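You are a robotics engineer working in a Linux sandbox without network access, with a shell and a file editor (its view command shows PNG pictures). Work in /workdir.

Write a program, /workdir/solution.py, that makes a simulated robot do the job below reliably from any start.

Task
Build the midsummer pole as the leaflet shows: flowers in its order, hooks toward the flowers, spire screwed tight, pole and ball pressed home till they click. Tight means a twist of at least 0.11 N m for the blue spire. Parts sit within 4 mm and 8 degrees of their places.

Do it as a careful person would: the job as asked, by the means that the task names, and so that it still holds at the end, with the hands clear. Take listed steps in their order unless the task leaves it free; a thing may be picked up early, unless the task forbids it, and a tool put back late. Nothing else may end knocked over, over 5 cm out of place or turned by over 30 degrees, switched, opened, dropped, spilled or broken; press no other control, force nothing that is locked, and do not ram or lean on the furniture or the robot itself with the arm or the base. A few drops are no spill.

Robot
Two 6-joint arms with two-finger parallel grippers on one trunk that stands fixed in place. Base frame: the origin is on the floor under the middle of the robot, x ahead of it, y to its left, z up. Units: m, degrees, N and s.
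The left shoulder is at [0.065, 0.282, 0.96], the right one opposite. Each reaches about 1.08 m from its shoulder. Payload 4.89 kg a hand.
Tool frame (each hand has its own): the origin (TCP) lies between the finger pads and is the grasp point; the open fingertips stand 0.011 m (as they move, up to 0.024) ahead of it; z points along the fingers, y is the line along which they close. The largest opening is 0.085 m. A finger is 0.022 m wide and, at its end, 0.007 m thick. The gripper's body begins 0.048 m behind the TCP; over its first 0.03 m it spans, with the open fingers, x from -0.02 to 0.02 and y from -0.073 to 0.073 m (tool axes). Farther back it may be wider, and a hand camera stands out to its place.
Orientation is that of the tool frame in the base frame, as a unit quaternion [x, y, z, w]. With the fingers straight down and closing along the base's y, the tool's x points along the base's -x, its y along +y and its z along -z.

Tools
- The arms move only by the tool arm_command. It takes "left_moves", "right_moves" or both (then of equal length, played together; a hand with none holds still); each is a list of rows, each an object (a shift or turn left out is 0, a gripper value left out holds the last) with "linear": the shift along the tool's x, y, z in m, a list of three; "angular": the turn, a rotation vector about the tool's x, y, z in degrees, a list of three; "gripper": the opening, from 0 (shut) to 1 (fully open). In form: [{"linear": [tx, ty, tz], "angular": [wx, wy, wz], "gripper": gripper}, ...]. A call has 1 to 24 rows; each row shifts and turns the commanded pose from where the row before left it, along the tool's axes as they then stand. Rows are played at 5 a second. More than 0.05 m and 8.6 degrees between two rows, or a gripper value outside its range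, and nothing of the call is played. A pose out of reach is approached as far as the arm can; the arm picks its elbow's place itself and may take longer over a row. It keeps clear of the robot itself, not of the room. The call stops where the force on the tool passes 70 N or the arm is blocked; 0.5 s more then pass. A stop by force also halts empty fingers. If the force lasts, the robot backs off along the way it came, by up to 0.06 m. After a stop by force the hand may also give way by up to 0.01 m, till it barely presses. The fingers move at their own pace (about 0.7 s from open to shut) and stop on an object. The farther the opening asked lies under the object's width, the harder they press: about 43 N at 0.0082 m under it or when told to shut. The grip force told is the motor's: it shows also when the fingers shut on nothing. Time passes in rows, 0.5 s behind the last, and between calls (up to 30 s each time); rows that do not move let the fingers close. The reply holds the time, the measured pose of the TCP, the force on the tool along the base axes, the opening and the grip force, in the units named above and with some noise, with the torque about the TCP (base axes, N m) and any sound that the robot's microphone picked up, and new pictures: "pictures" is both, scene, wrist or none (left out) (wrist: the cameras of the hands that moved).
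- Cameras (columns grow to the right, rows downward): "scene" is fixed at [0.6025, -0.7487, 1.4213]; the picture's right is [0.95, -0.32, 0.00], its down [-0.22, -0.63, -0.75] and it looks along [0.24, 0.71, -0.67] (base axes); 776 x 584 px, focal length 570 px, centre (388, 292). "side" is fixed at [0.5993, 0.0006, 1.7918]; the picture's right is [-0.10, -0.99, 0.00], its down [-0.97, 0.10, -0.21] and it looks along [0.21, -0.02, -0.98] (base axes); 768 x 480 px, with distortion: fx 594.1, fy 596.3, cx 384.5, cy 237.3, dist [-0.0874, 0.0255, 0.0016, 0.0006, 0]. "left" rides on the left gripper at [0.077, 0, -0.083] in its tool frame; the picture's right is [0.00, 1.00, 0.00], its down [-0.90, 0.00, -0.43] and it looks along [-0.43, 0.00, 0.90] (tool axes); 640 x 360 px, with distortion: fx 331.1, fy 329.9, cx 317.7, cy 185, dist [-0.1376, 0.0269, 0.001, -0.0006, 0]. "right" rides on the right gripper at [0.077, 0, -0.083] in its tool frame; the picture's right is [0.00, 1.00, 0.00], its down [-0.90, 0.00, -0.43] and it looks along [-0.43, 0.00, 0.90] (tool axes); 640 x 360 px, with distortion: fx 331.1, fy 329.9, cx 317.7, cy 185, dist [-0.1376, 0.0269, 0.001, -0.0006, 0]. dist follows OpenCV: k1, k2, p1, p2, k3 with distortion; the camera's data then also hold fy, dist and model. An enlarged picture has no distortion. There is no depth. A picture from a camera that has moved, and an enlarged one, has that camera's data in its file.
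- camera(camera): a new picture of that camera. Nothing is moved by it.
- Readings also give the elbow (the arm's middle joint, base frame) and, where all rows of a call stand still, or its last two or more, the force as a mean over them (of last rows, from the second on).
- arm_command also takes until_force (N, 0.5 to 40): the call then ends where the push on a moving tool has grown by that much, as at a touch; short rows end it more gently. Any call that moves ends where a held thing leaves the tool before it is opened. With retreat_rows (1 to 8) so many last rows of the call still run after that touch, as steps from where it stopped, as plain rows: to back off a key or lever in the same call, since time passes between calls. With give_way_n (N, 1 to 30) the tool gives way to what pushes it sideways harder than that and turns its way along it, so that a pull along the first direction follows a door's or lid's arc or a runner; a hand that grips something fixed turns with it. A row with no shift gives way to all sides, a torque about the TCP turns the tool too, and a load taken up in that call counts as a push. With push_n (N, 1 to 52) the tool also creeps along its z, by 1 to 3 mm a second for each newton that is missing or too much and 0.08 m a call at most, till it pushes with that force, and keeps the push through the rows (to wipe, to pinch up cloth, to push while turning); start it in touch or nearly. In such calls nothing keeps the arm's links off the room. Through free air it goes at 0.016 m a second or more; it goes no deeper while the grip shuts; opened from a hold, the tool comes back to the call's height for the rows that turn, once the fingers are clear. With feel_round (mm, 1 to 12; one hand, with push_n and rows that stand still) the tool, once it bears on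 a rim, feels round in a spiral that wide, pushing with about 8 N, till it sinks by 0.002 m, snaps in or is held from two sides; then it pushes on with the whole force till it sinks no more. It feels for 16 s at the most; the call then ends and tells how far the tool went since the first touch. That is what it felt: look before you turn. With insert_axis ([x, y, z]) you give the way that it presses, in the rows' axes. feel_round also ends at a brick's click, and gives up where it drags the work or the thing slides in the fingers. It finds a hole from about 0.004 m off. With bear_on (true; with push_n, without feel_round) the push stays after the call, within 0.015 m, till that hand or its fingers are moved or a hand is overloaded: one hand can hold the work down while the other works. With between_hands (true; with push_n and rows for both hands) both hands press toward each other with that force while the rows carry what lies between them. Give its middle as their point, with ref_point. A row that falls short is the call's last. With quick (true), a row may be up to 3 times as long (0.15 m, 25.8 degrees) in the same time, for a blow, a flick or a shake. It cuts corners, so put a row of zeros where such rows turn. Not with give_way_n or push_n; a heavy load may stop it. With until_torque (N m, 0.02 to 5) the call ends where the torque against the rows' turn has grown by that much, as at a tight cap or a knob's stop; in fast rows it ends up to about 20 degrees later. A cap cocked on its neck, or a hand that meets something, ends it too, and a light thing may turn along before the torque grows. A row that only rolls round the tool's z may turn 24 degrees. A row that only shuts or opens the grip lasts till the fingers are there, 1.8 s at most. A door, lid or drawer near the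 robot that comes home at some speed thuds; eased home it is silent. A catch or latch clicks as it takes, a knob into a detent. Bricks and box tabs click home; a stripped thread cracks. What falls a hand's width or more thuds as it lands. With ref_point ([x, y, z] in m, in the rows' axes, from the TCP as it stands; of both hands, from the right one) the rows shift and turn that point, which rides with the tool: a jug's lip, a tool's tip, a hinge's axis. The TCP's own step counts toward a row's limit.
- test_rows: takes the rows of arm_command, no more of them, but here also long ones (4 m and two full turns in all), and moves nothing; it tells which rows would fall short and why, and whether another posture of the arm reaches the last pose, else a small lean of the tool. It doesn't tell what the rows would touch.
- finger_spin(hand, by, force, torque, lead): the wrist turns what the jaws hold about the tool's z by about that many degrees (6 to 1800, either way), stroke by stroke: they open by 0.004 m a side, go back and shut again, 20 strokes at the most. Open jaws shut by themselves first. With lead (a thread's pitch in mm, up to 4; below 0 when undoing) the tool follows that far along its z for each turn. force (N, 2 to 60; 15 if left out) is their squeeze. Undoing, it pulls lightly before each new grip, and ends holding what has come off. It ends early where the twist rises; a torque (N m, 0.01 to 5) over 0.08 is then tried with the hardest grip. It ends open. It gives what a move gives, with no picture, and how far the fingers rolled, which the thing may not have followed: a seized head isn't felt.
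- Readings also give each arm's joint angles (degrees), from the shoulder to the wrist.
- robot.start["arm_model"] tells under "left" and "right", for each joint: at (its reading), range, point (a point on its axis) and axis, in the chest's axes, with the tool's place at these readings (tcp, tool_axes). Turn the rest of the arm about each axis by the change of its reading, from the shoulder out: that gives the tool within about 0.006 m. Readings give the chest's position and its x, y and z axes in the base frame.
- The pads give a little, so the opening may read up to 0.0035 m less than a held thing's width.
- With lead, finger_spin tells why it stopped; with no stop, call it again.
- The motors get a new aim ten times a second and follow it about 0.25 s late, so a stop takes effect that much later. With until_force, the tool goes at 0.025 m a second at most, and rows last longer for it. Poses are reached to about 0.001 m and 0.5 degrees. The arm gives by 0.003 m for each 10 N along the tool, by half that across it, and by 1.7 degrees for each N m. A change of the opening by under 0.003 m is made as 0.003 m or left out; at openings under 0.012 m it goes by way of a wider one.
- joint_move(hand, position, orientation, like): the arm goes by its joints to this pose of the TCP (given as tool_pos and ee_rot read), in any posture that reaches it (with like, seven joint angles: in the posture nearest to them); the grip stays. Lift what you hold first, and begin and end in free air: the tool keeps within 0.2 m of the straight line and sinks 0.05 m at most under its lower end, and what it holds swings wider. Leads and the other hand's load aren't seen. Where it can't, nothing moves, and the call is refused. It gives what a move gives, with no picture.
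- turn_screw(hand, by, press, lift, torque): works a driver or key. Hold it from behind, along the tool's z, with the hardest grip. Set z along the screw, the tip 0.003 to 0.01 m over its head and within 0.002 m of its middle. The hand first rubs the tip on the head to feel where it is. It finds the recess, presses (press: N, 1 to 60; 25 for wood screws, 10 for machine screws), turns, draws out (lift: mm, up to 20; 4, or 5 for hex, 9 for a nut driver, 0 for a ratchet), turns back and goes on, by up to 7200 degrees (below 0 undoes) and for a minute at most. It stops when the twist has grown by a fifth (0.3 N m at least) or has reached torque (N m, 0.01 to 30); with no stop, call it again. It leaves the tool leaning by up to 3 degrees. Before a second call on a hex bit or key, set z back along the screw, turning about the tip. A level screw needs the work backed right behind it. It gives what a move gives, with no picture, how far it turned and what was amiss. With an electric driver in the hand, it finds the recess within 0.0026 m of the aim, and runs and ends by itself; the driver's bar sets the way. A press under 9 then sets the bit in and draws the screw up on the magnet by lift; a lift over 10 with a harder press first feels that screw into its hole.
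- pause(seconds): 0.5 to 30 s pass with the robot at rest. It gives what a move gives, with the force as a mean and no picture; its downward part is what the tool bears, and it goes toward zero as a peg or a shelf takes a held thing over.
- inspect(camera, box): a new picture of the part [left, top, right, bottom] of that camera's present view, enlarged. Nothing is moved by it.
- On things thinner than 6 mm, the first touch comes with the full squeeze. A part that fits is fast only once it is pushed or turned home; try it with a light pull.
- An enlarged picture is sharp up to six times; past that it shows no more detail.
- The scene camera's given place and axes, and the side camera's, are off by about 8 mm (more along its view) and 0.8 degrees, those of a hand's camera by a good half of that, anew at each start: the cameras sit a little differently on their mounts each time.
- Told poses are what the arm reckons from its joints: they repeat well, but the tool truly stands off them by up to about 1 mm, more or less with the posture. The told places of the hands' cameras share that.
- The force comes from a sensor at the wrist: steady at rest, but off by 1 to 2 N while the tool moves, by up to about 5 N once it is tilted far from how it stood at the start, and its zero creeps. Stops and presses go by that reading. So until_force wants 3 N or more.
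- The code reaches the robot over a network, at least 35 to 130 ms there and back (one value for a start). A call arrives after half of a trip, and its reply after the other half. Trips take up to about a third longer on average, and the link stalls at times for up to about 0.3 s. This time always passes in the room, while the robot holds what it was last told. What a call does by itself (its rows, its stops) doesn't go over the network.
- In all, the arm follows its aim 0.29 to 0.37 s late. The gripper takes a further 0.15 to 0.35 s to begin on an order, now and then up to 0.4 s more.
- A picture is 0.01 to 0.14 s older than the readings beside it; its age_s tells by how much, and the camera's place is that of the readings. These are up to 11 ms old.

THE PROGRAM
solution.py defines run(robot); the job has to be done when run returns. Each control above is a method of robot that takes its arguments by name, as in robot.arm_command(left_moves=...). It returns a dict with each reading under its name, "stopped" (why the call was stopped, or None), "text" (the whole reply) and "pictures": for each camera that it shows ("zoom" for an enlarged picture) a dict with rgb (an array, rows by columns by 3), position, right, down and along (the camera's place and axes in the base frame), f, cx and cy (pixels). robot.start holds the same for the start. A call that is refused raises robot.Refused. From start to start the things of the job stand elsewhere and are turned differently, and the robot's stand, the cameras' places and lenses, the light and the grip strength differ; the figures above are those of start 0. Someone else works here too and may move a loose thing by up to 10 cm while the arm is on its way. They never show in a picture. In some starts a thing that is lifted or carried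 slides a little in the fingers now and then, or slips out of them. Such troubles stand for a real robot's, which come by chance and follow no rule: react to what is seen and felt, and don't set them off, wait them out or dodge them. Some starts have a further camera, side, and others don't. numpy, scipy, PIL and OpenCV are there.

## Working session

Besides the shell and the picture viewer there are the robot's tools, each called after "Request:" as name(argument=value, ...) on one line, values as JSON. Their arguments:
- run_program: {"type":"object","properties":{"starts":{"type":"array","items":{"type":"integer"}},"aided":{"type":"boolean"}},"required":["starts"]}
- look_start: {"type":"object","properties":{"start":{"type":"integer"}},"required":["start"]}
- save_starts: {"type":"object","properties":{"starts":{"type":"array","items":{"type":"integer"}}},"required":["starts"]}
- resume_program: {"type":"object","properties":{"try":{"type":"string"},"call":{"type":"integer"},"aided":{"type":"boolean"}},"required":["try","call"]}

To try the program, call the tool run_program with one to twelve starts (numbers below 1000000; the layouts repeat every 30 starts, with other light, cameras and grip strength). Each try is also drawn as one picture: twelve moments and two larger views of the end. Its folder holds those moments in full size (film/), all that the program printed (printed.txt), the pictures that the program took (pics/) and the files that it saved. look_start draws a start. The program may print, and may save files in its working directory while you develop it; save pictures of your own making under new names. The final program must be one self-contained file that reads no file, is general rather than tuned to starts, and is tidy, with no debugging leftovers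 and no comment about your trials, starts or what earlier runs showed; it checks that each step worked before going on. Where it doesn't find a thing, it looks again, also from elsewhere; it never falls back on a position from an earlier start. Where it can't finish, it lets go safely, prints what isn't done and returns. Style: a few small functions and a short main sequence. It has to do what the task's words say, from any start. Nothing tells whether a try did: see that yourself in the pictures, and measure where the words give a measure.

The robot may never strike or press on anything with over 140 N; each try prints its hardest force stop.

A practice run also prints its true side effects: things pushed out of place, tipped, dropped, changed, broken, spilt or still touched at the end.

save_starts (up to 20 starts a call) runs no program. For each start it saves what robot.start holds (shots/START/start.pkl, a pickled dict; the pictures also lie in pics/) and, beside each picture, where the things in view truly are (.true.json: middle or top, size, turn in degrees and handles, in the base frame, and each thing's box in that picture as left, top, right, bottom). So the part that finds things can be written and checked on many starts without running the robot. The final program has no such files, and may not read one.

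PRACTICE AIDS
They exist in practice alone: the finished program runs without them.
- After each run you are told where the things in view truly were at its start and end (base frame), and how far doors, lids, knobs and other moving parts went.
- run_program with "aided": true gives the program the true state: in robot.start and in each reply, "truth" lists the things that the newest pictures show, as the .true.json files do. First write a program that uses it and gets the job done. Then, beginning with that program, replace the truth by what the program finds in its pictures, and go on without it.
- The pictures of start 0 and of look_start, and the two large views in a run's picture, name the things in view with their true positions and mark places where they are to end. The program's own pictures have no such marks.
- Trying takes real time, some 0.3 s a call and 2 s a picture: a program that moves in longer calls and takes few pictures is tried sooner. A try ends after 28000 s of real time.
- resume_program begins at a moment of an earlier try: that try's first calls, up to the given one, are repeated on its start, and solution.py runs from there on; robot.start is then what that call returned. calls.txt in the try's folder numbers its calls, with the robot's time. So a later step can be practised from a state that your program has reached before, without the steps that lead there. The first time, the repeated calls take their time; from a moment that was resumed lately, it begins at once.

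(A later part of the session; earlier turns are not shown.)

```bash
cd /workdir/dev; cat src/e_job.py; cat z_dev.py; cat build.sh o.sh
```

```text
# ---------------------------------------------------------------- the bench

# Points looked at from above: x, y (both for the left hand), azimuth and tilt. Later rounds look from elsewhere.
LOOKOUTS = [((.84, .27, -45, 6), (.98, .27, 0, 8), (.77, .20, 0, -12)),
            ((.72, .08, 10, -12), (.90, .36, -20, 10), (.88, .02, -70, 15))]
ELBOW_ROOM = .17    # least distance between the two arms' middle lines
CALIBRATION = ((-20, 8), (15, 30), (-60, 40))     # azimuths and tilts from which the foot is looked at


class Bench:
    """The two arms, the parts, and what is known about where they are."""

    def __init__(self, robot):
        self.arms = [Arm(robot, 'left'), Arm(robot, 'right')]
        self.foot, self.parts = leaflet()
        self.racks = np.zeros((0, 3))

    def other(self, arm):
        return self.arms[arm is self.arms[0]]

    def obstacles(self, without=None):
        return np.vstack([self.racks] + [apply(part.pose, part.kind.solid) for part in [self.foot] + self.parts
                                         if part.pose is not None and part is not without
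                                         and all(part is not arm.part for arm in self.arms)])

    def apart(self, arm, pose):
        """How far the arm is from the other one when its tool has that pose."""
        other = self.other(arm)
        return norm(arm.posture(pose)[2][:, None] - other.posture(other.pose)[2], axis=2).min()

    def clear_way(self, arm, target, opening):
        """The bulge of the shortest way to the target that is in reach and keeps clear of things."""
        points, boxes = self.obstacles(), gripper_boxes(opening)

        def room(pose):
            free = min(gap(points, pose, boxes), self.apart(arm, pose) - ELBOW_ROOM + .025)
            if not arm.part:
                return free
            load = np.array([[arm.part.kind.solid.min(0), arm.part.kind.solid.max(0)]])
            return min(free, gap(points, pose @ inv(arm.hold), load))

        ends = [(end[:3, 3], room(end) - 2 * MM) for end in (arm.pose, target)]
        options = []
        for back, rise in sorted(product((0, .1, .2, .3), (0, .05, .1, .16, .24, .32)), key=norm):
            fault = 0
            for pose in route(arm.pose, target, (-back, 0, rise))[:-1]:
                wanted = min(.025, *(free + .1 * norm(pose[:3, 3] - end) for end, free in ends))
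                fault += max(wanted - room(pose), 0) + .01 * (arm.strain(pose) > 100)
            options.append((fault, (-back, 0, rise)))
            if not fault:
                break
        return min(options)[1]

    def travel(self, arm, target, opening=None):
        """Moves a hand through free air, after sending the other hand home if it is in the way."""
        other = self.other(arm)
        if min(self.apart(arm, pose) for pose in route(arm.pose, target)) < ELBOW_ROOM and not other.part:
            other.move(other.home, self.clear_way(other, other.home, other.opening))
        if not arm.move(target, self.clear_way(arm, target, opening or arm.opening), opening=opening):
            raise Mishap(f'the {arm.side} arm was stopped on its way')

    def look(self, arm, point, distance, azimuth, tilt, height=1):
        self.travel(arm, arm.eye_on(point, distance, azimuth, tilt))
        return arm.view(point, height)

    def overviews(self):
        """Yields rounds of pictures of the whole table."""
        for lookouts in LOOKOUTS:
            yield [self.look(arm, (x, y * arm.outward - .04, TABLE), .45, azimuth * arm.outward, tilt)
                   for arm in self.arms for x, y, azimuth, tilt in lookouts]

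    def recognise(self, parts, views):
        """Gives the parts their places in the views, the surest first; tells which are still missing."""
        for part in parts:
            part.found = None
        matches = [(kind, match) for kind in dict.fromkeys(part.kind for part in parts) for match in search(kind, views)]
        for kind, match in sorted(matches, key=lambda pair: -pair[1].share):
            taken = [part.kind.middle(part.pose) for part in self.parts if part.pose is not None]
            part = next((part for part in parts if part.kind is kind and part.found is None), None)
            if part and match.share > .38 and all(norm((kind.middle(match.pose) - spot)[:2]) > .025 for spot in taken):
                part.found = match.pose
        return [part for part in parts if part.found is None]

    def find(self, parts):
        for views in self.overviews():
            parts = self.recognise(parts, views)
            if not parts:
                return views
        raise Mishap('not found: ' + ', '.join(part.name for part in parts))

    def survey(self):
        """Calibrates the cameras on the foot, then finds the parts and their racks."""
        for views in self.overviews():
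            if any(not self.recognise([self.foot], [view]) for view in views):
                break
        else:
            raise Mishap('not found: foot')
        middle = apply(self.foot.pose, (-.02, 0, .024))
        closer = [[self.look(arm, middle, .32, azimuth * arm.outward, tilt, .22)
                   for azimuth, tilt in CALIBRATION] for arm in self.arms]
        mounts, self.foot.found = calibrate(self.foot.pose, [closer[0] + views[:3], closer[1] + views[3:]])
        for arm, mount in zip(self.arms, mounts):
            arm.mount = mount
        missing = self.recognise(self.parts, views)
        if missing:
            self.find(missing)
        wood = np.uint8(occupancy('wood', TABLE + .024, views) > .3)
        self.racks = GRID[::2, ::2][cv2.morphologyEx(wood, cv2.MORPH_OPEN, np.ones((6, 6)))[::2, ::2] > 0] + (0, 0, TABLE + .024)
        for part in self.parts[-4:]:
            self.racks[norm(self.racks[:, :2] - part.pose[:2, 3], axis=1) < .07, 2] = TABLE + .008


# ---------------------------------------------------------------- the steps

def plan(bench, part):
    """The best way to handle the part: the arm, the tool's pose on it as it lies, and on it when seated."""
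    kind = part.kind
    boxes, around, others = gripper_boxes(kind.width + SLACK), bench.obstacles(), bench.obstacles(without=part)

    def best(arm, place, grip, points, rise):
        options = []
        for hold in (symmetry @ grip for symmetry in kind.turns):
            cost = max(arm.strain(place @ hold), arm.strain(shift(z=rise * MM) @ place @ hold))
            if cost < 100:
                room = gap(points, place @ hold, boxes) / MM
                cost += max(6 - room, 0) ** 2 + 100 * (room < 1)
            options.append((cost, hold))
        return min(options, key=lambda option: option[0])

    plans = []
    for arm, (rank, grip) in product(bench.arms, kind.grips):
        here, pick = best(arm, part.pose, grip, around, 40)
        there, place = best(arm, part.seat, grip, others, kind.depth + 3)
        plans.append((rank + here + there - 10 * part.pose[1, 3] * arm.outward, arm, pick, place))
    cost, *choice = min(plans, key=lambda option: option[0])
    if cost > 90:
        raise Mishap(f'no room to take the {part.name}')
    return choice


def pick(bench, part):
    """Takes the part after a close look at it, and lifts it; gives the arm."""
    kind = part.kind
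    for _ in range(6):
        arm, grip, hold = plan(bench, part)
        views = []
        if kind is POLE:    # only its square top shows how it is turned
            top = apply(part.pose, (0, 0, .2))
            views = [bench.look(arm, top, .24, azimuth * arm.outward, 25, .12) for azimuth in (-35, 10)]
        ready = part.pose @ grip @ shift(z=-.06)
        bench.travel(arm, ready, kind.width + SLACK)
        views.append(arm.view(kind.middle(part.pose), .04 + np.ptp(kind.solid[:, 1:], axis=0).max()))
        match = fit_resting(kind, part.pose, views)
        if match.matched[-1] < .3 * match.looked[-1] + 3:
            bench.find([part])
            continue
        part.found = match.pose
        chosen, grip, hold = plan(bench, part)
        if chosen is arm and close(ready, part.pose @ grip @ shift(z=-.06), 15, 16):
            break
    else:
        raise Mishap(f'no steady sight of the {part.name}')
    arm.move(part.pose @ grip @ shift(z=-.06))
    if not arm.move(part.pose @ grip, until_force=8):
        raise Mishap(f'the fingers met something at the {part.name}')
    arm.set_fingers(0)
    arm.part, arm.hold, arm.heard = part, hold, ''
    check_grip(arm)
    arm.move(shift(z=.035) @ arm.pose)
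    return arm


def check_grip(arm):
    if abs(arm.opening - arm.part.kind.width) > 4:
        raise Mishap(f'the {arm.part.name} is not in the hand')


def watch(bench, arm, part):
    """Sets the other hand's camera on the seat, about square to the working hand."""
    other = bench.other(arm)
    working = heading((part.seat @ arm.hold)[:3, 2])
    azimuth = arm.outward * np.clip(arm.outward * working + 100, 25, 80)
    spot = apply(part.seat, (0, 0, (part.kind.depth + 15) * MM))
    poses = [other.eye_on(spot, distance, azimuth, tilt) for distance, tilt in product((.33, .38), (42, 52, 62))]
    pose = min(poses, key=lambda pose: other.strain(pose) > 100 or bench.apart(other, pose) < ELBOW_ROOM)
    if not close(other.pose, pose, 20, 8):
        bench.travel(other, pose)


def register(bench, parent, views, spot):
    """Finds the parent, with what is on it, in the views, and trims each view to agree with that at the spot."""
    shape = [(colour, apply(inv(parent.pose) @ part.pose, cloud)) for part in [bench.foot] + bench.parts
             if part is parent or part.parent is parent and part.placed for colour, cloud in part.kind.shape]
    match = fit(shape, parent.pose, views, shift(*parent.pose[:3, 3]), (8, 8, 0, 0, 0, 5 * bool(parent.kind.symmetry)))
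    if match.share < .25:
        raise Mishap(f'the {parent.name} is not where it was')
    if parent.kind.symmetry == 360 and parent.placed:
        bench.foot.found = shift(*(match.pose - parent.pose)[:3, 3]) @ bench.foot.pose
        parent.slack = as_six(inv(parent.seat) @ match.pose)
    else:
        bench.foot.found = match.pose @ inv(parent.pose) @ bench.foot.pose
    for view in views:
        frame = shift(*spot - view.pose[:3, 3]) @ view.pose
        seen = fit(shape, parent.pose, [view], frame, (.5, .5, 0, 0, 0, 0), (2, 2, 1.2, 1.2)).pose
        view.pose = parent.pose @ inv(seen) @ view.pose


def measure(bench, arm, part, guess):
    """Sees the part and its seat from the working hand and from the side; gives the part's pose."""
    kind = part.kind
    watch(bench, arm, part)
    spot = (apply(part.seat, (0, 0, kind.depth * MM)) + apply(guess, (0, 0, kind.waist * MM / 2))) / 2
    views = [hand.view(spot, .12 + np.ptp(kind.solid[:, 1]) / 4) for hand in (arm, bench.other(arm))]
    register(bench, part.parent, views, spot)
    frame = shift(*kind.middle(guess)) @ turn('z', heading(arm.pose[:3, 2]))
    freedom = (6, 3, 6, 2, 6, 6 * bool(kind.symmetry))
    match = best_of(fit(kind.shape, guess, views, frame, freedom, spans)
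                    for spans in ((3, 3, 2, 1.2, 1.2), (8, 8, 5, 3, 2, 1.2, 1.2)))
    if match.share < .25 or match.matched.min() < 8:
        raise Mishap(f'the {part.name} is not seen')
    return match.pose


def align(bench, arm, part):
    """Brings the part before its seat and finds how it sits in the fingers."""
    kind = part.kind
    waiting = shift(-kind.waits[0] * MM, 0, (kind.depth + 10 + kind.waits[1]) * MM)
    for _ in range(4):
        before = part.seat @ waiting @ arm.hold
        bench.travel(arm, before)
        check_grip(arm)
        arm.hold = inv(measure(bench, arm, part, arm.pose @ inv(arm.hold))) @ arm.pose
        if close(before, part.seat @ waiting @ arm.hold, 4, 4):
            return
    raise Mishap(f'the {part.name} does not hold still')


def lower(arm, part):
    """Lowers the part onto its seat, feeling for the way in if it catches."""
    kind = part.kind

    def height():
        return (arm.pose @ inv(arm.hold) - part.seat)[2, 3]

    over = part.seat @ shift(z=(kind.depth + max(3 + kind.waits[1], 0)) * MM) @ arm.hold
    if not arm.move(over, until_force=3):
        raise Mishap(f'the {part.name} met something')
    for _ in range(2):
        slow = min(height() + 1.5 * MM, .024)
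        poses = line(arm.goal, (0, 0, -slow), 1.5)
        arm.follow(poses + line(poses[-1], (0, 0, slow - height() - 1.6 * MM), 5), until_force=4)
        check_grip(arm)
        if height() < 5.5 * MM:
            return
        arm.follow([arm.goal] * 3, push_n=6, feel_round=3, insert_axis=(-arm.pose[2, :3]).tolist())
        if height() < 5.5 * MM:
            return
    raise Mishap(f'the {part.name} does not go in')


def click(arm, part):
    for force in (18, 25, 32):
        if 'snap' not in arm.heard:
            arm.follow(line(arm.goal, (0, 0, -.016), 1), until_force=force)
    if 'snap' not in arm.heard:
        raise Mishap(f'the {part.name} did not click')


def screw(bench, arm, part):
    """Turns the spire down in strokes until it takes a twist well over the one asked."""
    bench.travel(bench.other(arm), bench.other(arm).home)
    axis, opening = shift(*part.seat[:3, 3]), part.kind.width + 10
    poses = [axis @ turn('z', azimuth - 20 * arm.outward) @ part.kind.grips[0][1] for azimuth in range(60, -61, -5)]
    poses = [pose for pose in poses if arm.strain(pose) < 100]
    for _ in range(24):
        arm.set_fingers(opening)
        now = int(np.argmin([norm(as_six(inv(arm.pose) @ pose)[3:]) for pose in poses]))
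        arm.goal = arm.pose
        arm.follow(poses[now::-3] + poses[:1], quick=True)
        arm.set_fingers(0)
        check_grip(arm)
        if arm.follow(poses[1:], until_torque=.22):
            continue
        arm.set_fingers(opening)
        now = int(np.argmin([norm(as_six(inv(arm.pose) @ pose)[3:]) for pose in poses]))
        now = min(now, len(poses) - 10)
        arm.move(poses[now])
        free = arm.twist
        arm.set_fingers(0)
        for pose in poses[now + 1:now + 10]:
            arm.follow([pose] * 3)
            if arm.twist - free > .22:
                return
    raise Mishap('the spire does not get tight')


def let_go(arm):
    arm.goal = arm.pose
    arm.set_fingers(arm.part.kind.width + SLACK - 4 if arm.part else 60)
    arm.part = None
    arm.move(arm.pose @ shift(z=-.06))


def install(bench, part):
    arm = pick(bench, part)
    align(bench, arm, part)
    lower(arm, part)
    if part.kind.clicks:
        click(arm, part)
    if part.kind is SPIRE:
        screw(bench, arm, part)
    let_go(arm)
    if not part.kind.clicks:
        pose = measure(bench, arm, part, part.seat)
        if not close(pose, part.seat, 3.5, 7.5):
            raise Mishap(f'the {part.name} is not in its place')
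        part.slack = as_six(inv(part.seat) @ pose) * (1, 1, 0, 0, 0, 1)
    part.placed = True


def run(robot):
    bench = Bench(robot)
    try:
        bench.survey()
        for part in bench.parts:
            install(bench, part)
    except (Mishap, robot.Refused) as trouble:
        print(f'Stopped: {trouble}. Not done:', ', '.join(part.name for part in bench.parts if not part.placed))
    for arm in bench.arms:
        if arm.part:
            let_go(arm)
        bench.travel(arm, arm.home)


# ======== development wrapper (not part of the final program)
import pickle as _pk, sys as _sys, time as _time, traceback as _tb
np.set_printoptions(precision=1, suppress=True, linewidth=220)
_OUT = open('out.txt', 'w'); _REC = []; _ST = dict(n=OPTS.get('call', 0), t=0, part='survey', quiet=0)
def _P(*a): print(*a, file=_OUT, flush=True)
def _yaw(P): return np.degrees(np.arctan2(-P[0, 1], P[1, 1]))
def _d(A, B):
    D = as_six(inv(A) @ B); return f'{(B-A)[:3,3]*1000} {np.degrees(A[:3,:3]@D[3:])}'
def _desc(P): z = P[:3, 2]; return '%.0f/%.0f%s' % (heading(z), np.degrees(np.arccos(np.clip(-z[2], -1, 1))), '^' * int(P[2, 0] > 0))
def _who():
    f = _sys._getframe(2); o = []
    while f and len(o) < 2:
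        if f.f_code.co_name not in ('follow', 'move', 'call', '<listcomp>', '<genexpr>', 'wrapped'): o.append(f.f_code.co_name)
        f = f.f_back
    return '<'.join(o)
class _Proxy:
    def __init__(s, r): s.r = r; s.start = r.start; s.Refused = r.Refused
    def __getattr__(s, name):
        def call(**k):
            r = getattr(s.r, name)(**k); _ST['n'] += 1
            if name == 'inspect': _ST['pic'] = r['pictures']['zoom']
            elif 'time' in r:
                h = 'left' if 'left_moves' in k else 'right'; _ST['t'] = r['time']
                ex = [l.split('; the commanded')[0][:150] for l in r['text'].split('\n') if not l.startswith(('time', 'left_', 'right_', 'chest')) and 'joints allow' not in l]
                _P(f"  {_ST['n']} t={r['time']} {h[0]} {_who()} n={len(k.get(h+'_moves',()))} p={np.array(r[h+'_tool_pos'])*1000} F={np.array(r[h+'_ft_force'])} Tz={r[h+'_ft_torque'][2]} o={r[h+'_opening']*1000:.1f}", *ex)
            return r
        return call
_View = View
class View(_View):
    def __init__(s, picture, *a):
        super().__init__(picture, *a); s.n = _ST['n']; s.canvas = picture['rgb'].copy(); s.k = 0; s.name = f"v{s.n:03d}_{_ST['part'].replace(' ','')}.jpg"
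        s.meta = dict(n=s.n, pic={k: v for k, v in picture.items() if k != 'rgb'}, grey=s.grey, distance=s.pixel * s.f)
        cv2.imwrite(s.name, s.canvas[::-1, ::-1, ::-1])
def _draw(shape, pose, v, col):
    for c, p, n in outline(shape, pose, v):
        for u in v.project(p, pose): cv2.circle(v.canvas, tuple(np.int32(u * 16).tolist()), 6, col, -1, cv2.LINE_AA, 4)
    cv2.imwrite(v.name, v.canvas[::-1, ::-1, ::-1], [1, 92])
_fit, _search, _rest, _measure, _plan, _install, _cal, _recognise = fit, search, fit_resting, measure, plan, install, calibrate, Bench.recognise
def fit(shape, guess, views, frame, freedom, *a):
    m = _fit(shape, guess, views, frame, freedom, *a)
    if not _ST['quiet']:
        _P(f"    fit {shape[0][0]} {[v.n for v in views]} {_d(guess,m.pose)} {m.share:.2f} {m.matched}")
        if len(views) == 1: _draw(shape, m.pose, views[0], (0, 255, 255))
        _ST['last'] = views
    return m
def _quiet(f, *a):
    _ST['quiet'] += 1
    try: return f(*a)
    finally: _ST['quiet'] -= 1
def _note(what, views, **k): _REC.append(dict(what=what, part=_ST['part'], views=[dict(v.meta, pose=v.pose) for v in views], **k))
def search(kind, views, *a):
    r = _quiet(_search, kind, views, *a); _ST.setdefault('r', {})[kind] = r; return r
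def fit_resting(kind, guess, views):
    m = _quiet(_rest, kind, guess, views)
    if not _ST['quiet']:
        _P(f"    rest {[v.n for v in views]} {_d(guess,m.pose)} {m.share:.2f} {m.matched}"); _note('rest', views, guess=guess, pose=m.pose)
        for v in views: _draw(kind.shape, m.pose, v, (255, 0, 255))
    return m
def _recog(s, parts, views, *a):
    out = _recognise(s, parts, views, *a); _note('search', views, name=[p.name for p in parts], pose=[p.found for p in parts])
    for part in parts:
        ok = part.found is not None
        _P(f"  recognise {part.name}", *((part.found[:3, 3] * 1000, '%.0f' % _yaw(part.found), 'up %.2f' % part.found[2, 2]) if ok else ('NO',)), sorted([int(x.share * 100) for x in _ST['r'][part.kind]])[::-1][:4])
        if ok:
            for v in views: _draw(part.kind.shape, part.found, v, (255, 0, 255))
    return out
Bench.recognise = _recog
def calibrate(foot, vv):
    for k, v in enumerate(vv): _note('cal', v, arm=k, guess=foot)
    m, P = _cal(foot, vv); _P('  calibrate', *[as_six(x) * 1000 for x in m], P[:3, 3] * 1000, _yaw(P))
    for v in sum(vv, []): _draw(FOOT.shape, P, v, (0, 255, 255))
    return m, P
_view = Arm.view
def _v(s, *a):
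    v = _view(s, *a); _ST.setdefault('views', []).append(dict(v.meta, pose=v.pose)); return v
Arm.view = _v
def measure(bench, arm, part, guess, *a):
    _ST['views'] = []; rec = dict(what='measure', part=part.name, guess=guess, parent=part.parent.pose, seat=part.seat, tool=arm.pose, views=_ST['views']); _REC.append(rec)
    try: rec['pose'] = r = _measure(bench, arm, part, guess, *a)
    finally: _ST['views'] = []
    _P('   measure vs seat', _d(part.seat, r))
    for v in _ST['last']: _draw(part.kind.shape, r, v, (255, 0, 255))
    return r
def plan(bench, part, *a):
    t = _time.time(); r = _plan(bench, part, *a)
    if not a: _P(f"   plan {r[0].side} {_desc(part.pose@r[1])} > {_desc(part.seat@r[2])} cpu {_time.time()-t:.1f}")
    return r
def _save(bench):
    _pk.dump(_REC, open('rec.pkl', 'wb'))
    _pk.dump(dict(racks=bench.racks, parts={p.name: (p.found, p.placed, p.slack) for p in [bench.foot] + bench.parts}, arms=[(a.mount, a.grey) for a in bench.arms]), open(f"state{_ST['n']:03d}.pkl", 'wb'))
def install(bench, part):
    _ST['part'] = part.name; _ST['bench'] = bench
    if part.placed or _ST.get('over') or any(k in part.name for k in OPTS.get('skip', ())): return
    _save(bench); _P(f"== {part.name} after call {_ST['n']} t={_ST['t']}")
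    try: _install(bench, part)
    except Mishap as e:
        _P('!! MISHAP', e)
        if not OPTS.get('go_on') or part.kind in (POLE, LONG_BAR, SLEEVE, SHORT_BAR, SPIRE): raise
        for arm in bench.arms:
            if arm.part: let_go(arm)
        part.placed = True
    _ST['over'] = part.name == OPTS.get('stop')
_Mishap = Mishap.__init__
def _mi(s, *a): _Mishap(s, *a); _P('! mishap:', *a)
Mishap.__init__ = _mi
if 'state' in OPTS:
    def _load(s):
        S = _pk.load(open(OPTS['state'], 'rb')); s.racks = S['racks']
        for p in [s.foot] + s.parts: p.found, p.placed, p.slack = S['parts'][p.name]; p.slack = np.zeros(6) + p.slack * (np.size(p.slack) > 1)
        for a, x in zip(s.arms, S['arms']): a.mount, a.grey = x
    Bench.survey = _load
_run = run
def run(robot):
    t = _time.time()
    if 'state' in OPTS:
        S0 = _pk.load(open(OPTS['state'].rsplit('/', 1)[0] + '/start.pkl', 'rb')); cur = dict(robot.start)
        init = Arm.__init__
        def _init(s, r, side):
            r.start = S0; init(s, r, side); s.read(cur); s.goal = s.pose
        Arm.__init__ = _init
    else: S0 = {k: v for k, v in robot.start.items() if k != 'truth'}
    _pk.dump(S0, open('start.pkl', 'wb'))
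    try: _run(_Proxy(robot))
    except Exception: _P(_tb.format_exc()); print(_tb.format_exc()[-400:])
    _pk.dump(_REC, open('rec.pkl', 'wb'))
    if 'bench' in _ST: _save(_ST['bench'])
    _P(f"END t={_ST['t']} real={_time.time()-t:.0f}")
#!/bin/bash
# build.sh            -> clean solution.py ; build.sh "dict(...)" -> with the development wrapper
cd /workdir; cat dev/src/[a-y]_*.py > solution.py
if [ -n "$1" ]; then printf '\n\nOPTS = %s\n' "$1" >> solution.py; cat dev/z_dev.py >> solution.py; fi
python -m py_compile solution.py && wc -l solution.py
#!/bin/bash
# o.sh RUN [from-pattern] [to-pattern] : condensed log
sed -n "/${2:-==}/,/${3:-END}/p" /workdir/runs/$1/out.txt | grep -v "fit [a-z]* \[[0-9]*\] " | grep -v "   plan.*cpu XX" | sed -e 's/stopped in row \([0-9]*\) ([a-z]* hand): the force on the tool changed by as much as was asked/FSTOP\1/' -e 's/stopped in row \([0-9]*\) ([a-z]* hand)/STOP\1/' -e 's/the [a-z]* tool went since the first touch/went/' -e 's/<install//' -e 's/  */ /g' | cut -c1-200
```

```bash
cd /workdir; ls runs | tail -30; ls runs/024* | head -40; cat dev/fake.py; cat dev/tv.py; cat dev/mo.py; nproc; free -g
```

```text
006_start0
007_start0
008_start0
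009_start0
010_start0
011_start0
012_start0
013_start0
014_start0
015_start0
016_start0
017_start0
018_start0
019_start1
019_start2
019_start3
019_start4
019_start5
019_start6
020_start1
020_start2
020_start3
021_start1
021_start2
022_start1
023_start1
024_start3
024_start4
024_start5
024_start6
runs/024_start3:
calls.txt
film
film.png
out.txt
pics
printed.txt
rec.pkl
solution.py
start.pkl
state026.pkl
state045.pkl
state063.pkl
state081.pkl
state099.pkl
state231.pkl
state247.pkl
state266.pkl
state276.pkl
state292.pkl
state311.pkl
v002_survey.jpg
v004_survey.jpg
v006_survey.jpg
v008_survey.jpg
v010_survey.jpg
v012_survey.jpg
v014_survey.jpg
v017_survey.jpg
v019_survey.jpg
v021_survey.jpg
v024_survey.jpg
v026_survey.jpg
v028_pole.jpg
v030_pole.jpg
v032_pole.jpg
v039_pole.jpg
v040_pole.jpg
v048_longbar.jpg
v055_longbar.jpg
# kinematic dry run: no pictures, parts known exactly
exec(open('/workdir/dev/tv.py').read())
def layout(s):
    T=things(s); out={}; P=lambda t,z,x=0:shift(*t['centre'][:2],z)@turn('z',t['yaw']+90)@shift(x)
    S=pickle.load(open(f'/workdir/shots/{s}/start.pkl','rb'))
    w={'large':[],'small':[]}
    for t in T:
        n=t['name']
        if 'flower' in n: out[n]=P(t,.746)
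        elif 'wreath' in n: w[n.split()[0]].append(P(t,.746))
        elif 'crossbar' in n: out[n.split()[0]+' bar']=P(t,.74,.015)
        elif 'sleeve' in n: out['sleeve']=P(t,.74)
        elif 'foot' in n: out['foot']=P(t,.74,.02)
        elif 'birch' in n: B=P(t,.746); out['left birch']=B; out['right birch']=B@shift(0,-.075); out['pole']=B@shift(0,-.155); rack=apply(B,block(range(-45,46,6),range(-190,36,6),(18,)))
    for k in w:
        for side,p in zip(('left','right'),w[k]): out[f'{k} {side} wreath']=p
    out['spire']=shift(.69,-.07,.74); out['ball']=shift(.70,.02,.74)
    return S,out,rack
class Fake:
    class Refused(Exception): pass
    def __init__(s,S): s.start=S; s.r={k:v for k,v in S.items() if k.startswith(('left_','right_'))}; s.t=0; s.tw=0; s.bad=set()
    def arm_command(s,**k):
        h='left' if 'left_moves' in k else 'right'; arm=B.arms[h=='right']; P=arm.pose; s.t+=.6
        for r in k[h+'_moves']:
            q=3 if k.get('quick') else 1
            assert norm(r['linear'])<=.05*q and norm(r['angular'])<=8.6*q,r
            P=P@nudge(np.r_[r['linear'],np.radians(r['angular'])]); s.t+=max(.2,norm(r['linear'])/.025*('until_force' in k))
            if 'gripper' in r: s.r[h+'_opening']=r['gripper']*.085 or CUR.kind.width*MM; s.t+=.5
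            st,roll,pts=arm.posture(P); o=B.other(arm); d=norm(pts[:,None]-o.posture(o.pose)[2],axis=2).min()
            if st>.812: s.bad.add(f'reach {h} {CUR.name}')
            if abs(roll)>172: s.bad.add(f'roll {h} {CUR.name}')
            if d<.16: s.bad.add(f'arms {h} {CUR.name}')
            g=gap(B.obstacles(without=CUR),P,gripper_boxes(s.r[h+'_opening']/MM)); s.g=min(s.g,g)
        s.r[h+'_tool_pos']=P[:3,3]; s.r[h+'_ee_rot']=Rotation.from_matrix(P[:3,:3]).as_quat()
        s.tw+='until_torque' in k
        s.r[h+'_ft_torque']=[0,0,(s.tw>9)*(s.r[h+'_opening']<.03)]
        return dict(s.r,stopped='x' if s.tw>9 and 'until_torque' in k else None,text='heard: snap'*(k.get('until_force',0)>17))
Arm.view=lambda *a:None
fit_resting=lambda k,g,v:Match(g,np.array([99]),np.array([99]))
measure=lambda b,a,p,g:(watch(b,a,p),g)[1]
def desc(P): z=P[:3,2]; return '%.0f/%.0f%s'%(heading(z),np.degrees(np.arccos(-z[2])),'^'*int(P[2,0]>0))
_plan=plan
def plan(b,p):
    global LAST; r=_plan(b,p); LAST=f"{p.name[:6]}:{r[0].side[0]} {desc(p.pose@r[1])}>{desc(p.seat@r[2])}"; return r
for s in map(int,sys.argv[1:]):
    S,out,rack=layout(s); R=Fake(S); B=Bench(R); B.racks=rack; t0=time.time(); o=[]
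    for p in [B.foot]+B.parts: p.found=out.get(p.name)
    CUR=B.foot; R.g=1
    for v in B.overviews(): pass
    for arm in B.arms:
        for az,t in CALIBRATION: B.look(arm,apply(B.foot.pose,(-.02,0,.024)),.32,az*arm.outward,t)
    o.append(f'survey g{R.g*1000:.0f}')
    for CUR in B.parts:
        if CUR.found is None: continue
        R.g=1
        try: install(B,CUR); o.append(LAST+f' g{R.g*1000:.0f}')
        except Mishap as e: o.append(f'!!{e}'); CUR.placed=True
    print(s,f'sim {R.t:.0f} cpu {time.time()-t0:.0f}',R.bad,' | '.join(o),flush=True)
import pickle,glob,sys,time,json,os
src=''.join(open(f).read() for f in sorted(glob.glob('/workdir/dev/src/[a-y]_*.py')))
exec(compile(src,'sol','exec'))
np.set_printoptions(precision=2,suppress=True,linewidth=200)
def yaw_of(P): return np.degrees(np.arctan2(-P[0,1],P[1,1]))
def undist(pic):
    if 'dist' not in pic: return pic
    K=np.array([[pic['f'],0,pic['cx']],[0,pic.get('fy',pic['f']),pic['cy']],[0,0,1.]]); K2=K.copy(); K2[1,1]=K2[0,0]
    q={k:v for k,v in pic.items() if k not in('dist','fy')}; q['rgb']=cv2.undistort(pic['rgb'],K,np.array(pic['dist'],float),None,K2); return q
def draw(im,shape,pose,view,col=(255,0,255)):
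    for c,p,n in outline(shape,pose,view):
        for u in view.project(p,pose): cv2.circle(im,tuple(np.int32(u*16).tolist()),8,col,-1,cv2.LINE_AA,4)
    return im
def mont(ims,cols,f='/workdir/dev/m1.png'):
    h=max(i.shape[0] for i in ims); w=max(i.shape[1] for i in ims); R=(len(ims)+cols-1)//cols
    o=np.zeros((R*h,cols*w,3),np.uint8)
    for k,i in enumerate(ims): o[k//cols*h:k//cols*h+i.shape[0],k%cols*w:k%cols*w+i.shape[1]]=i
    cv2.imwrite(f,o[...,::-1])
def things(s):
    out=[]
    for f in glob.glob(f'/workdir/shots/{s}/pics/*.true.json'):
        T=json.load(open(f)); T=T if isinstance(T,list) else T.get('things',T)
        out+=[t for t in T if not any(t['name']==o['name'] and t['centre']==o['centre'] for o in out)]
    return out
class Run:
    def __init__(s,name):
        s.dir=f'/workdir/runs/{name}'; s.rec=pickle.load(open(s.dir+'/rec.pkl','rb')) if os.path.exists(s.dir+'/rec.pkl') else []
        ns=sorted(int(os.path.basename(f)[1:4]) for f in glob.glob(s.dir+'/v*.jpg')); s.file=dict(zip(ns,sorted(glob.glob(s.dir+'/pics/*_zoom.png'))[-len(ns):]))
    def view(s,m):
        rgb=np.ascontiguousarray(cv2.imread(s.file[m['n']])[...,::-1]); v=View(dict(m['pic'],rgb=rgb),np.eye(4),m['grey'],m['distance']); v.pose=m['pose']; v.im=rgb; v.n=m['n']; return v
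    def at(s,n): return [r for r in s.rec if any(v['n']==n for v in r['views'])]
    def v(s,n): return [s.view(v) for v in s.at(n)[-1]['views'] if v['n']==n][0]
PARTS={p.name:p for p in (lambda f,p:[f]+p)(*leaflet())}
def crop(im,u,w=80,h=80,k=4): 
    return cv2.resize(cv2.getRectSubPix(im,(w,h),(float(u[0]),float(u[1]))),None,fx=k,fy=k,interpolation=cv2.INTER_NEAREST)[::-1,::-1]
import sys,glob,cv2,numpy as np
run,cols,*ns=sys.argv[1:]; cols=int(cols); ims=[]
for n in ns:
    r=run
    if ':' in n: r,n=n.split(':')
    f=glob.glob(f'/workdir/runs/{r}/v{int(n):03d}_*.jpg')[0]; im=cv2.imread(f); cv2.putText(im,f.split('/')[-1][:-4],(4,14),0,.5,(255,255,0),1); ims.append(im)
h=max(i.shape[0] for i in ims); w=max(i.shape[1] for i in ims); o=np.zeros(((len(ims)+cols-1)//cols*h,cols*w,3),np.uint8)
for k,i in enumerate(ims): o[k//cols*h:k//cols*h+i.shape[0],k%cols*w:k%cols*w+i.shape[1]]=i
cv2.imwrite('/workdir/dev/m1.png',o)
2
               total        used        free      shared  buff/cache   available
Mem:               3           0           3           0           0           3
Swap:              0           0           0
```

View /workdir/start0/pics/000_scene.png

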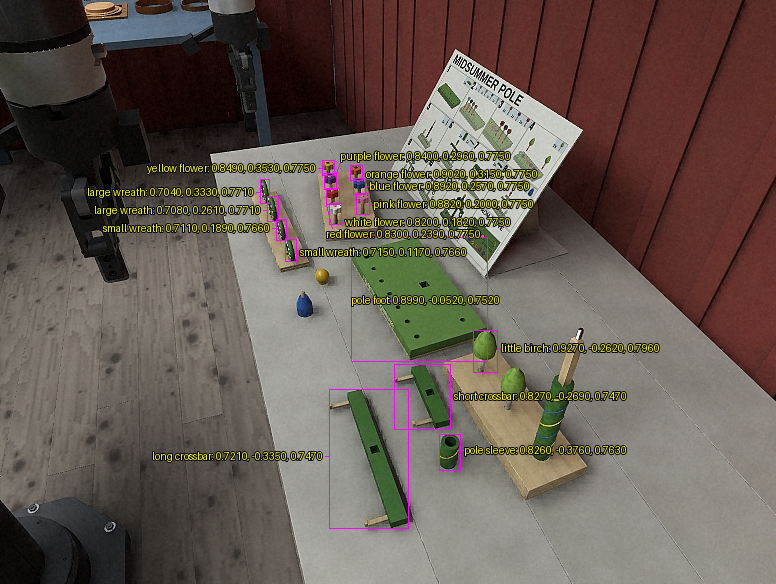

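View /workdir/start0/pics/000_side.png

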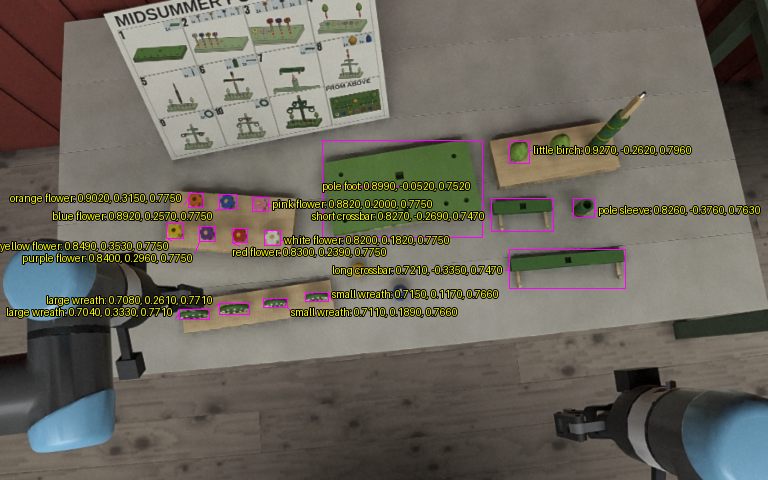

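```bash
cd /workdir; dev/o.sh 024_start4 "== spire" "== ball" | cut -c1-170 | tail -75
```

```text
== spire after call 98 t=220.5
 plan right 15/33 > 73/33 cpu 0.1
 99 t=224.4 l travel<pick n=13 p=[ 580.4 360. 1059.3] F=[-0.1 -0.9 0.4] Tz=0.07 o=85.1
 100 t=230.1 r travel<pick n=24 p=[ 647.3 -119. 840.9] F=[1.1 1. 2.3] Tz=-0.06 o=40.7
 101 t=231.6 r travel<pick n=4 p=[ 669.6 -119.4 818.8] F=[1. 0.9 1.6] Tz=-0.05 o=40.7
 rest [102] [-0.7 0.2 0. ] [0. 0. 0.] 0.85 [83]
 plan right 15/33 > 73/33 cpu 0.1
 103 t=233.2 r pick n=3 p=[ 669.5 -119.4 818.7] F=[0.8 1.2 1.9] Tz=-0.08 o=40.7
 104 t=236.5 r pick n=3 p=[ 700.5 -110.5 769.4] F=[1.2 1.3 1.9] Tz=-0.08 o=40.7
 105 t=238.1 r set_fingers<pick n=1 p=[ 700.4 -110.5 769.3] F=[1.1 0.9 2.1] Tz=-0.04 o=27.7
 106 t=239.4 r pick n=3 p=[ 700.6 -110.1 804.2] F=[0.8 0.7 1.2] Tz=-0.06 o=27.7
 107 t=242.9 r travel<align n=13 p=[ 875.6 -58.6 1031.9] F=[2.3 0.3 2.8] Tz=0.16 o=27.7
 108 t=246.2 l travel<watch n=13 p=[ 707.3 37.3 1124.5] F=[-1.7 -1.9 -0.3] Tz=0.25 o=85.1
 fit green [109, 110] [ 0.9 -0.7 0. ] [0. 0. 0.1] 0.78 [164 263]
 fit blue [109, 110] [ 0.2 1.5 -0.1] [ 0.1 -0.7 -0. ] 0.70 [72 55]
 fit blue [109, 110] [ 0.2 1.5 -0.1] [ 0.1 -0.7 -0. ] 0.70 [73 55]
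 measure vs seat [-0.7 1.2 21. ] [ 0.1 -0.6 -0. ]
 111 t=248.0 r lower n=3 p=[ 876.9 -59.9 1027.2] F=[1.9 0.6 2.3] Tz=0.13 o=27.7
 112 t=251.1 r lower n=13 p=[ 876.5 -59.9 1013.7] F=[2.3 0.7 3.6] Tz=0.17 o=27.7 FSTOP12
 113 t=254.4 l travel<screw n=13 p=[ 580.3 360.2 1060.1] F=[-1.1 -1.5 0.3] Tz=0.11 o=85.1
 114 t=255.8 r set_fingers<screw n=1 p=[ 876.5 -59.9 1013.7] F=[ 2.7 -0.2 2.6] Tz=0.2 o=36.5
 115 t=256.9 r screw n=2 p=[ 877.6 -59. 1010.9] F=[2.2 0.2 2.4] Tz=0.17 o=36.5
 116 t=258.5 r set_fingers<screw n=1 p=[ 877.6 -59.1 1010.9] F=[ 2.3 -0.3 2.3] Tz=0.22 o=28.1
 117 t=264.0 r screw n=24 p=[ 872.3 -46. 1010.7] F=[ 1.2 1.4 -0.4] Tz=-0.06 o=28.1
 118 t=265.4 r set_fingers<screw n=1 p=[ 872.3 -46. 1010.8] F=[-0.7 1. -0.1] Tz=-0.03 o=36.9
 119 t=268.1 r screw n=10 p=[ 876.6 -59.2 1010.7] F=[1.9 0.2 2.4] Tz=0.13 o=36.9
 120 t=269.4 r set_fingers<screw n=1 p=[ 877. -59.3 1010.8] F=[ 4. -0.2 3.1] Tz=0.12 o=27.7
 121 t=275.0 r screw n=24 p=[ 871.7 -46.2 1010.5] F=[1.3 1.7 1.1] Tz=-0.03 o=27.7
 122 t=276.3 r set_fingers<screw n=1 p=[ 871.7 -46.3 1010.5] F=[-0.6 1.3 0. ] Tz=-0.06 o=36.9
 123 t=279.1 r screw n=10 p=[ 877.4 -59. 1011.4] F=[2.1 0.5 2.5] Tz=0.15 o=36.9
 124 t=280.6 r set_fingers<screw n=1 p=[ 877.4 -58.7 1011.2] F=[4.1 0. 2.9] Tz=0.14 o=27.4
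 125 t=286.2 r screw n=24 p=[ 871.7 -46. 1011.4] F=[ 1.1 -0.2 0. ] Tz=-0.06 o=27.4
 126 t=287.5 r set_fingers<screw n=1 p=[ 871.7 -45.6 1011.2] F=[-0.6 1.2 -0.2] Tz=-0.05 o=37.2
 127 t=290.3 r screw n=10 p=[ 877.1 -59. 1010.7] F=[2.2 0.2 2.7] Tz=0.16 o=37.2
 128 t=291.6 r set_fingers<screw n=1 p=[ 877.3 -58.8 1010.9] F=[3.9 0. 3.6] Tz=0.18 o=28.1
 129 t=297.2 r screw n=24 p=[ 872.6 -46.5 1010.9] F=[0.8 0.6 0.3] Tz=-0.04 o=28.1
 130 t=298.6 r set_fingers<screw n=1 p=[ 871.7 -45.6 1011.2] F=[-0.4 1.4 -0.2] Tz=-0.07 o=36.9
 131 t=301.4 r screw n=10 p=[ 876.9 -59.9 1011. ] F=[2.5 0.9 2.2] Tz=0.17 o=36.9
 132 t=302.7 r set_fingers<screw n=1 p=[ 877.6 -59. 1011. ] F=[1.4 0. 2.5] Tz=0.11 o=27.7
 133 t=308.8 r screw n=24 p=[ 872.7 -46. 1010.4] F=[0.2 2.1 0. ] Tz=-0.03 o=27.7
 134 t=310.2 r set_fingers<screw n=1 p=[ 872.1 -47. 1010.4] F=[-1. 1.7 -0.4] Tz=-0.05 o=36.9
 135 t=312.9 r screw n=10 p=[ 876.8 -58.9 1011.2] F=[2.6 0.5 2.2] Tz=0.2 o=36.9
 136 t=314.5 r set_fingers<screw n=1 p=[ 877.2 -59. 1011.2] F=[4.1 0.1 2.7] Tz=0.18 o=27.4
 137 t=320.0 r screw n=24 p=[ 872.1 -46. 1011.3] F=[ 1.5 -0.5 0.2] Tz=-0.08 o=27.4
 138 t=321.4 r set_fingers<screw n=1 p=[ 872. -45.6 1011.2] F=[-0.4 1.7 0.4] Tz=-0.1 o=37.2
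 139 t=324.1 r screw n=10 p=[ 877.1 -59.3 1010.8] F=[2. 0.2 2.5] Tz=0.15 o=37.2
 140 t=325.4 r set_fingers<screw n=1 p=[ 877.4 -58.9 1011. ] F=[4. 0.1 2.1] Tz=0.14 o=28.1
 141 t=331.3 r screw n=24 p=[ 871.8 -46.4 1010.8] F=[-0.3 -0.3 0. ] Tz=-0.07 o=28.1
 142 t=332.4 r set_fingers<screw n=1 p=[ 871.5 -46.2 1010.8] F=[-0.9 1.7 0.1] Tz=-0.06 o=36.9
 143 t=335.2 r screw n=10 p=[ 877.1 -59.3 1011. ] F=[2.1 0.5 2. ] Tz=0.15 o=36.9
 144 t=336.5 r set_fingers<screw n=1 p=[ 877. -59.3 1011.1] F=[1.2 0.4 2.7] Tz=0.17 o=27.7
 145 t=342.1 r screw n=24 p=[ 872. -46.1 1010.9] F=[ 0.5 -0.6 0.6] Tz=-0.06 o=27.7
 146 t=343.4 r set_fingers<screw n=1 p=[ 872. -45.8 1010.9] F=[-0.9 1.3 0. ] Tz=-0.04 o=36.9
 147 t=346.1 r screw n=10 p=[ 877. -59.1 1011.3] F=[2.4 0.7 2.1] Tz=0.16 o=36.9
 148 t=347.5 r set_fingers<screw n=1 p=[ 877. -59.1 1011.4] F=[2.3 0.5 2.1] Tz=0.17 o=27.4
 149 t=353.0 r screw n=24 p=[ 872. -46.2 1011.1] F=[ 1.3 -0.8 0.1] Tz=0.0 o=27.4
 150 t=354.4 r set_fingers<screw n=1 p=[ 872.1 -46. 1011.1] F=[-0.7 1.1 0.1] Tz=-0.04 o=37.2
 151 t=357.1 r screw n=10 p=[ 876.8 -58.3 1010.8] F=[2.2 0.6 2.4] Tz=0.16 o=37.2
 152 t=358.7 r set_fingers<screw n=1 p=[ 876.8 -58.3 1011. ] F=[2.6 0.7 2.8] Tz=0.17 o=28.1
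 153 t=362.2 r screw n=24 p=[ 872.1 -57.2 1011.1] F=[2.6 0.6 2.1] Tz=-0.08 o=27.7 STOP9: the torque grew by the amount asked
 154 t=363.6 r set_fingers<screw n=1 p=[ 872.2 -57.2 1010.9] F=[2.1 1. 2. ] Tz=0.05 o=36.9
 155 t=364.9 r screw n=3 p=[ 872.8 -56.4 1010.7] F=[2. 0.7 1.9] Tz=0.07 o=36.9
 156 t=366.3 r set_fingers<screw n=1 p=[ 872.8 -56.5 1010.9] F=[2.2 0.2 2.2] Tz=0.09 o=27.4
 157 t=367.6 r screw n=3 p=[ 872.3 -56.3 1010.9] F=[1.4 0.8 2.2] Tz=0.16 o=27.0
 158 t=369.0 r screw n=3 p=[ 871.9 -55.9 1011. ] F=[1.6 1. 1.9] Tz=0.26 o=27.0
 159 t=370.3 r screw n=3 p=[ 871.6 -55.1 1011.1] F=[1.1 0.3 2.1] Tz=0.3 o=27.0
 160 t=371.6 r set_fingers<let_go n=1 p=[ 871.6 -55.1 1011.1] F=[2.1 0.9 1.8] Tz=0.02 o=37.6
 161 t=373.2 r let_go n=4 p=[ 843.8 -71.8 1061.3] F=[1.9 1.2 1.7] Tz=-0.02 o=37.6
 162 t=376.6 l travel<watch n=13 p=[ 690.7 40. 1089.8] F=[-1.1 -1.9 -0.7] Tz=0.27 o=85.1
 fit green [163, 164] [-1.6 -0.1 -0. ] [ 0. -0. -1.1] 0.68 [196 237]
 fit blue [163, 164] [-1.1 0.3 -0.3] [ 0.3 0.3 -0. ] 0.87 [78 83]
 fit blue [163, 164] [-1.1 0.3 -0.3] [ 0.3 0.2 -0. ] 0.86 [77 83]
 measure vs seat [ 0.4 0.3 -0.3] [0.3 0.3 1.1]
== ball after call 164 t=376.6
```

```bash
cd /workdir; dev/o.sh 024_start3 "== large left" "END" | cut -c1-190 | head -50; cat dev/t6.py
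```

```text
== large left wreath after call 247 t=484.1
 plan left -7/40 > 7/40 cpu 0.0
 248 t=488.5 l travel<pick n=18 p=[719.7 384.1 828.3] F=[-0.9 -2. 2.2] Tz=0.2 o=64.0
 rest [249] [0.4 0.7 0. ] [-0. 0. -3.4] 0.41 [105]
 plan left -11/40 > 7/40 cpu 0.0
 250 t=490.0 l pick n=3 p=[720.3 388. 828.4] F=[-1.2 -1.6 2. ] Tz=0.18 o=64.0
 251 t=493.4 l pick n=3 p=[757.1 380.3 782.7] F=[-1.8 -1.3 2.1] Tz=0.15 o=64.0
 252 t=495.3 l set_fingers<pick n=1 p=[757. 380.3 782.8] F=[-1.7 -1.6 2.8] Tz=0.16 o=50.8
 253 t=496.7 l pick n=3 p=[757.3 380.1 817.6] F=[-1.3 -1.3 1.5] Tz=0.14 o=50.8
 254 t=500.4 l travel<align n=14 p=[786.4 31.9 928.5] F=[-0.9 -1.3 1.7] Tz=0.12 o=50.8
 255 t=502.5 r travel<watch n=7 p=[ 799. -150.8 1023.1] F=[ 1.4 -0.2 -1.4] Tz=0.13 o=37.3
 fit green [256, 257] [-0. -0.5 -0. ] [ 0. 0. -0.6] 0.59 [88 97]
 fit green [256, 257] [-0.7 2.1 -0. ] [-0.2 2.9 4.1] 0.41 [145 26]
 fit green [256, 257] [-5.4 1.2 1.6] [-0.8 7.7 8.6] 0.51 [184 28]
 measure vs seat [-42. -3.4 19.6] [-0.9 7.7 8.9]
 258 t=504.5 l travel<align n=4 p=[789.2 32.3 926.3] F=[-1.3 -1.8 2. ] Tz=0.21 o=50.8
 fit green [259, 260] [ 0.2 0.2 -0. ] [ 0. -0. 0.2] 0.66 [122 103]
 fit green [259, 260] [-2.5 -1. 0.1] [-0.1 2.8 2.3] 0.59 [210 34]
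 fit green [259, 260] [-1.9 -0.9 -0. ] [-0.2 2.4 0.9] 0.58 [206 31]
 measure vs seat [-36.6 -4.3 18.4] [0.3 2.6 2.1]
 261 t=507.3 l lower n=3 p=[824.7 37.4 925.5] F=[-1.5 -2.1 2.3] Tz=0.29 o=50.5
 262 t=510.7 l lower n=14 p=[824.4 37.3 909.7] F=[-1.1 -1.9 3.6] Tz=0.21 o=50.5 FSTOP14
 263 t=512.0 l set_fingers<let_go n=1 p=[824.4 37.3 909.7] F=[-1.4 -1.8 2.8] Tz=0.23 o=60.4
 264 t=513.6 l let_go n=4 p=[777.9 40.6 947.6] F=[-1. -1.9 2.2] Tz=0.24 o=60.4
 fit green [265, 266] [-0.6 -0.6 -0. ] [-0. -0. -0.] 0.66 [120 109]
 fit green [265, 266] [-1.2 0.4 -0.5] [ 0. 1. -2.5] 0.37 [109 55]
 fit green [265, 266] [1. 0.7 0.3] [-0. 0.5 -8.1] 0.45 [96 88]
 measure vs seat [1.6 1.3 0.3] [-0. 0.5 -8. ]
! mishap: the large left wreath is not in its place
!! MISHAP the large left wreath is not in its place
== large right wreath after call 266 t=513.6
 plan left -7/40 > 6/40 cpu 0.0
 267 t=517.2 l travel<pick n=12 p=[710.5 311.9 828.2] F=[-1.1 -1.7 1.9] Tz=0.19 o=64.4
 rest [268] [ 0.2 0.5 -0. ] [-0. -0. -2.8] 0.39 [100]
 plan left -9/40 > 6/40 cpu 0.0
 269 t=518.8 l pick n=3 p=[711.1 315.4 829.2] F=[-1. -1.9 2.2] Tz=0.21 o=64.4
 270 t=522.1 l pick n=4 p=[748.8 308.2 781.9] F=[-1.4 -1.1 2.4] Tz=0.13 o=64.4
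 271 t=524.3 l set_fingers<pick n=1 p=[748.7 308.2 782.1] F=[-1.4 -1.4 1.8] Tz=0.19 o=51.2
 272 t=525.7 l pick n=3 p=[749.1 308.3 816.7] F=[-1.2 -1.3 1.2] Tz=0.15 o=51.2
 273 t=529.2 r travel<align n=14 p=[ 579.7 -360.1 1060.5] F=[-0.3 0.2 -0.9] Tz=-0.02 o=37.3
 274 t=531.5 l travel<align n=17 p=[699.3 120.5 936.5] F=[-1. -1.2 1.8] Tz=0.11 o=4.3 heard: thud STOP8: the held thing left the tool
! mishap: the left arm was stopped on its way
!! MISHAP the left arm was stopped on its way
 275 t=533.2 l set_fingers<let_go n=1 p=[699.7 120. 936.6] F=[-1.2 -1.1 1.7] Tz=0.1 o=60.1 heard: thud
 276 t=534.7 l let_go n=4 p=[661.2 122.8 982.2] F=[-0.9 -1.5 1.5] Tz=0.15 o=60.1
== small left wreath after call 276 t=534.7
 plan left -7/40 > 8/40 cpu 0.0
 277 t=536.9 l travel<pick n=7 p=[694. 169. 824.2] F=[-1.1 -1.5 2.2] Tz=0.17 o=54.8
 rest [278] [2.4 0.7 0. ] [ 0. 0. -0.7] 0.47 [102]
 plan left -7/52 > 8/52 cpu 0.0
exec(open('/workdir/dev/tv.py').read())
R=Run(sys.argv[1]); ims=[]
for r in R.rec:
    if r['what']!='measure': continue
    p=PARTS[r['part']]; K=p.kind; V=[R.view(m) for m in r['views']]; spot=apply(r['seat'],(0,0,K.depth*MM))
    m=fit(p.parent.kind.shape,r['parent'],V,shift(*spot),(8,8,0,0,0,5)); par=m.pose; seat=par@inv(r['parent'])@r['seat']; o=f"{r['part'][:8]} {V[0].n} parent {m.share:.2f}"
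    for v in V:
        s=fit(p.parent.kind.shape,par,[v],shift(*spot-v.pose[:3,3])@v.pose,(2,2,0,0,0,0),(3,2,1.2,1.2)); v.pose=par@inv(s.pose)@v.pose
    for spans in((8,8,5,3,2,1.2,1.2),(3,3,2,1.2,1.2)):
        g=r['guess']; m=fit(K.shape,g,V,g@shift(z=K.waist*MM),(8,8,8,10,10,10*bool(K.symmetry)),spans)
        o+=f" | {(m.pose-seat)[:3,3]*1000} {np.degrees(as_six(m.pose@inv(seat))[3:])} {m.share:.2f} {m.matched}"
    print(o)
    if len(sys.argv)>2 and str(V[0].n) in sys.argv[2:]:
        for v in V:
            u=v.project((0,0,.03),m.pose); im=cv2.resize(v.im,None,fx=3,fy=3,interpolation=cv2.INTER_CUBIC)
            for c,pts,n in outline(K.shape,m.pose,v):
                for w in v.project(pts,m.pose): cv2.circle(im,tuple(np.int32((w*3+1)*16).tolist()),14,(255,0,255),-1,cv2.LINE_AA,4)
            ims.append(crop(im,u*3,300,700,1))
if ims: mont(ims,6)
```

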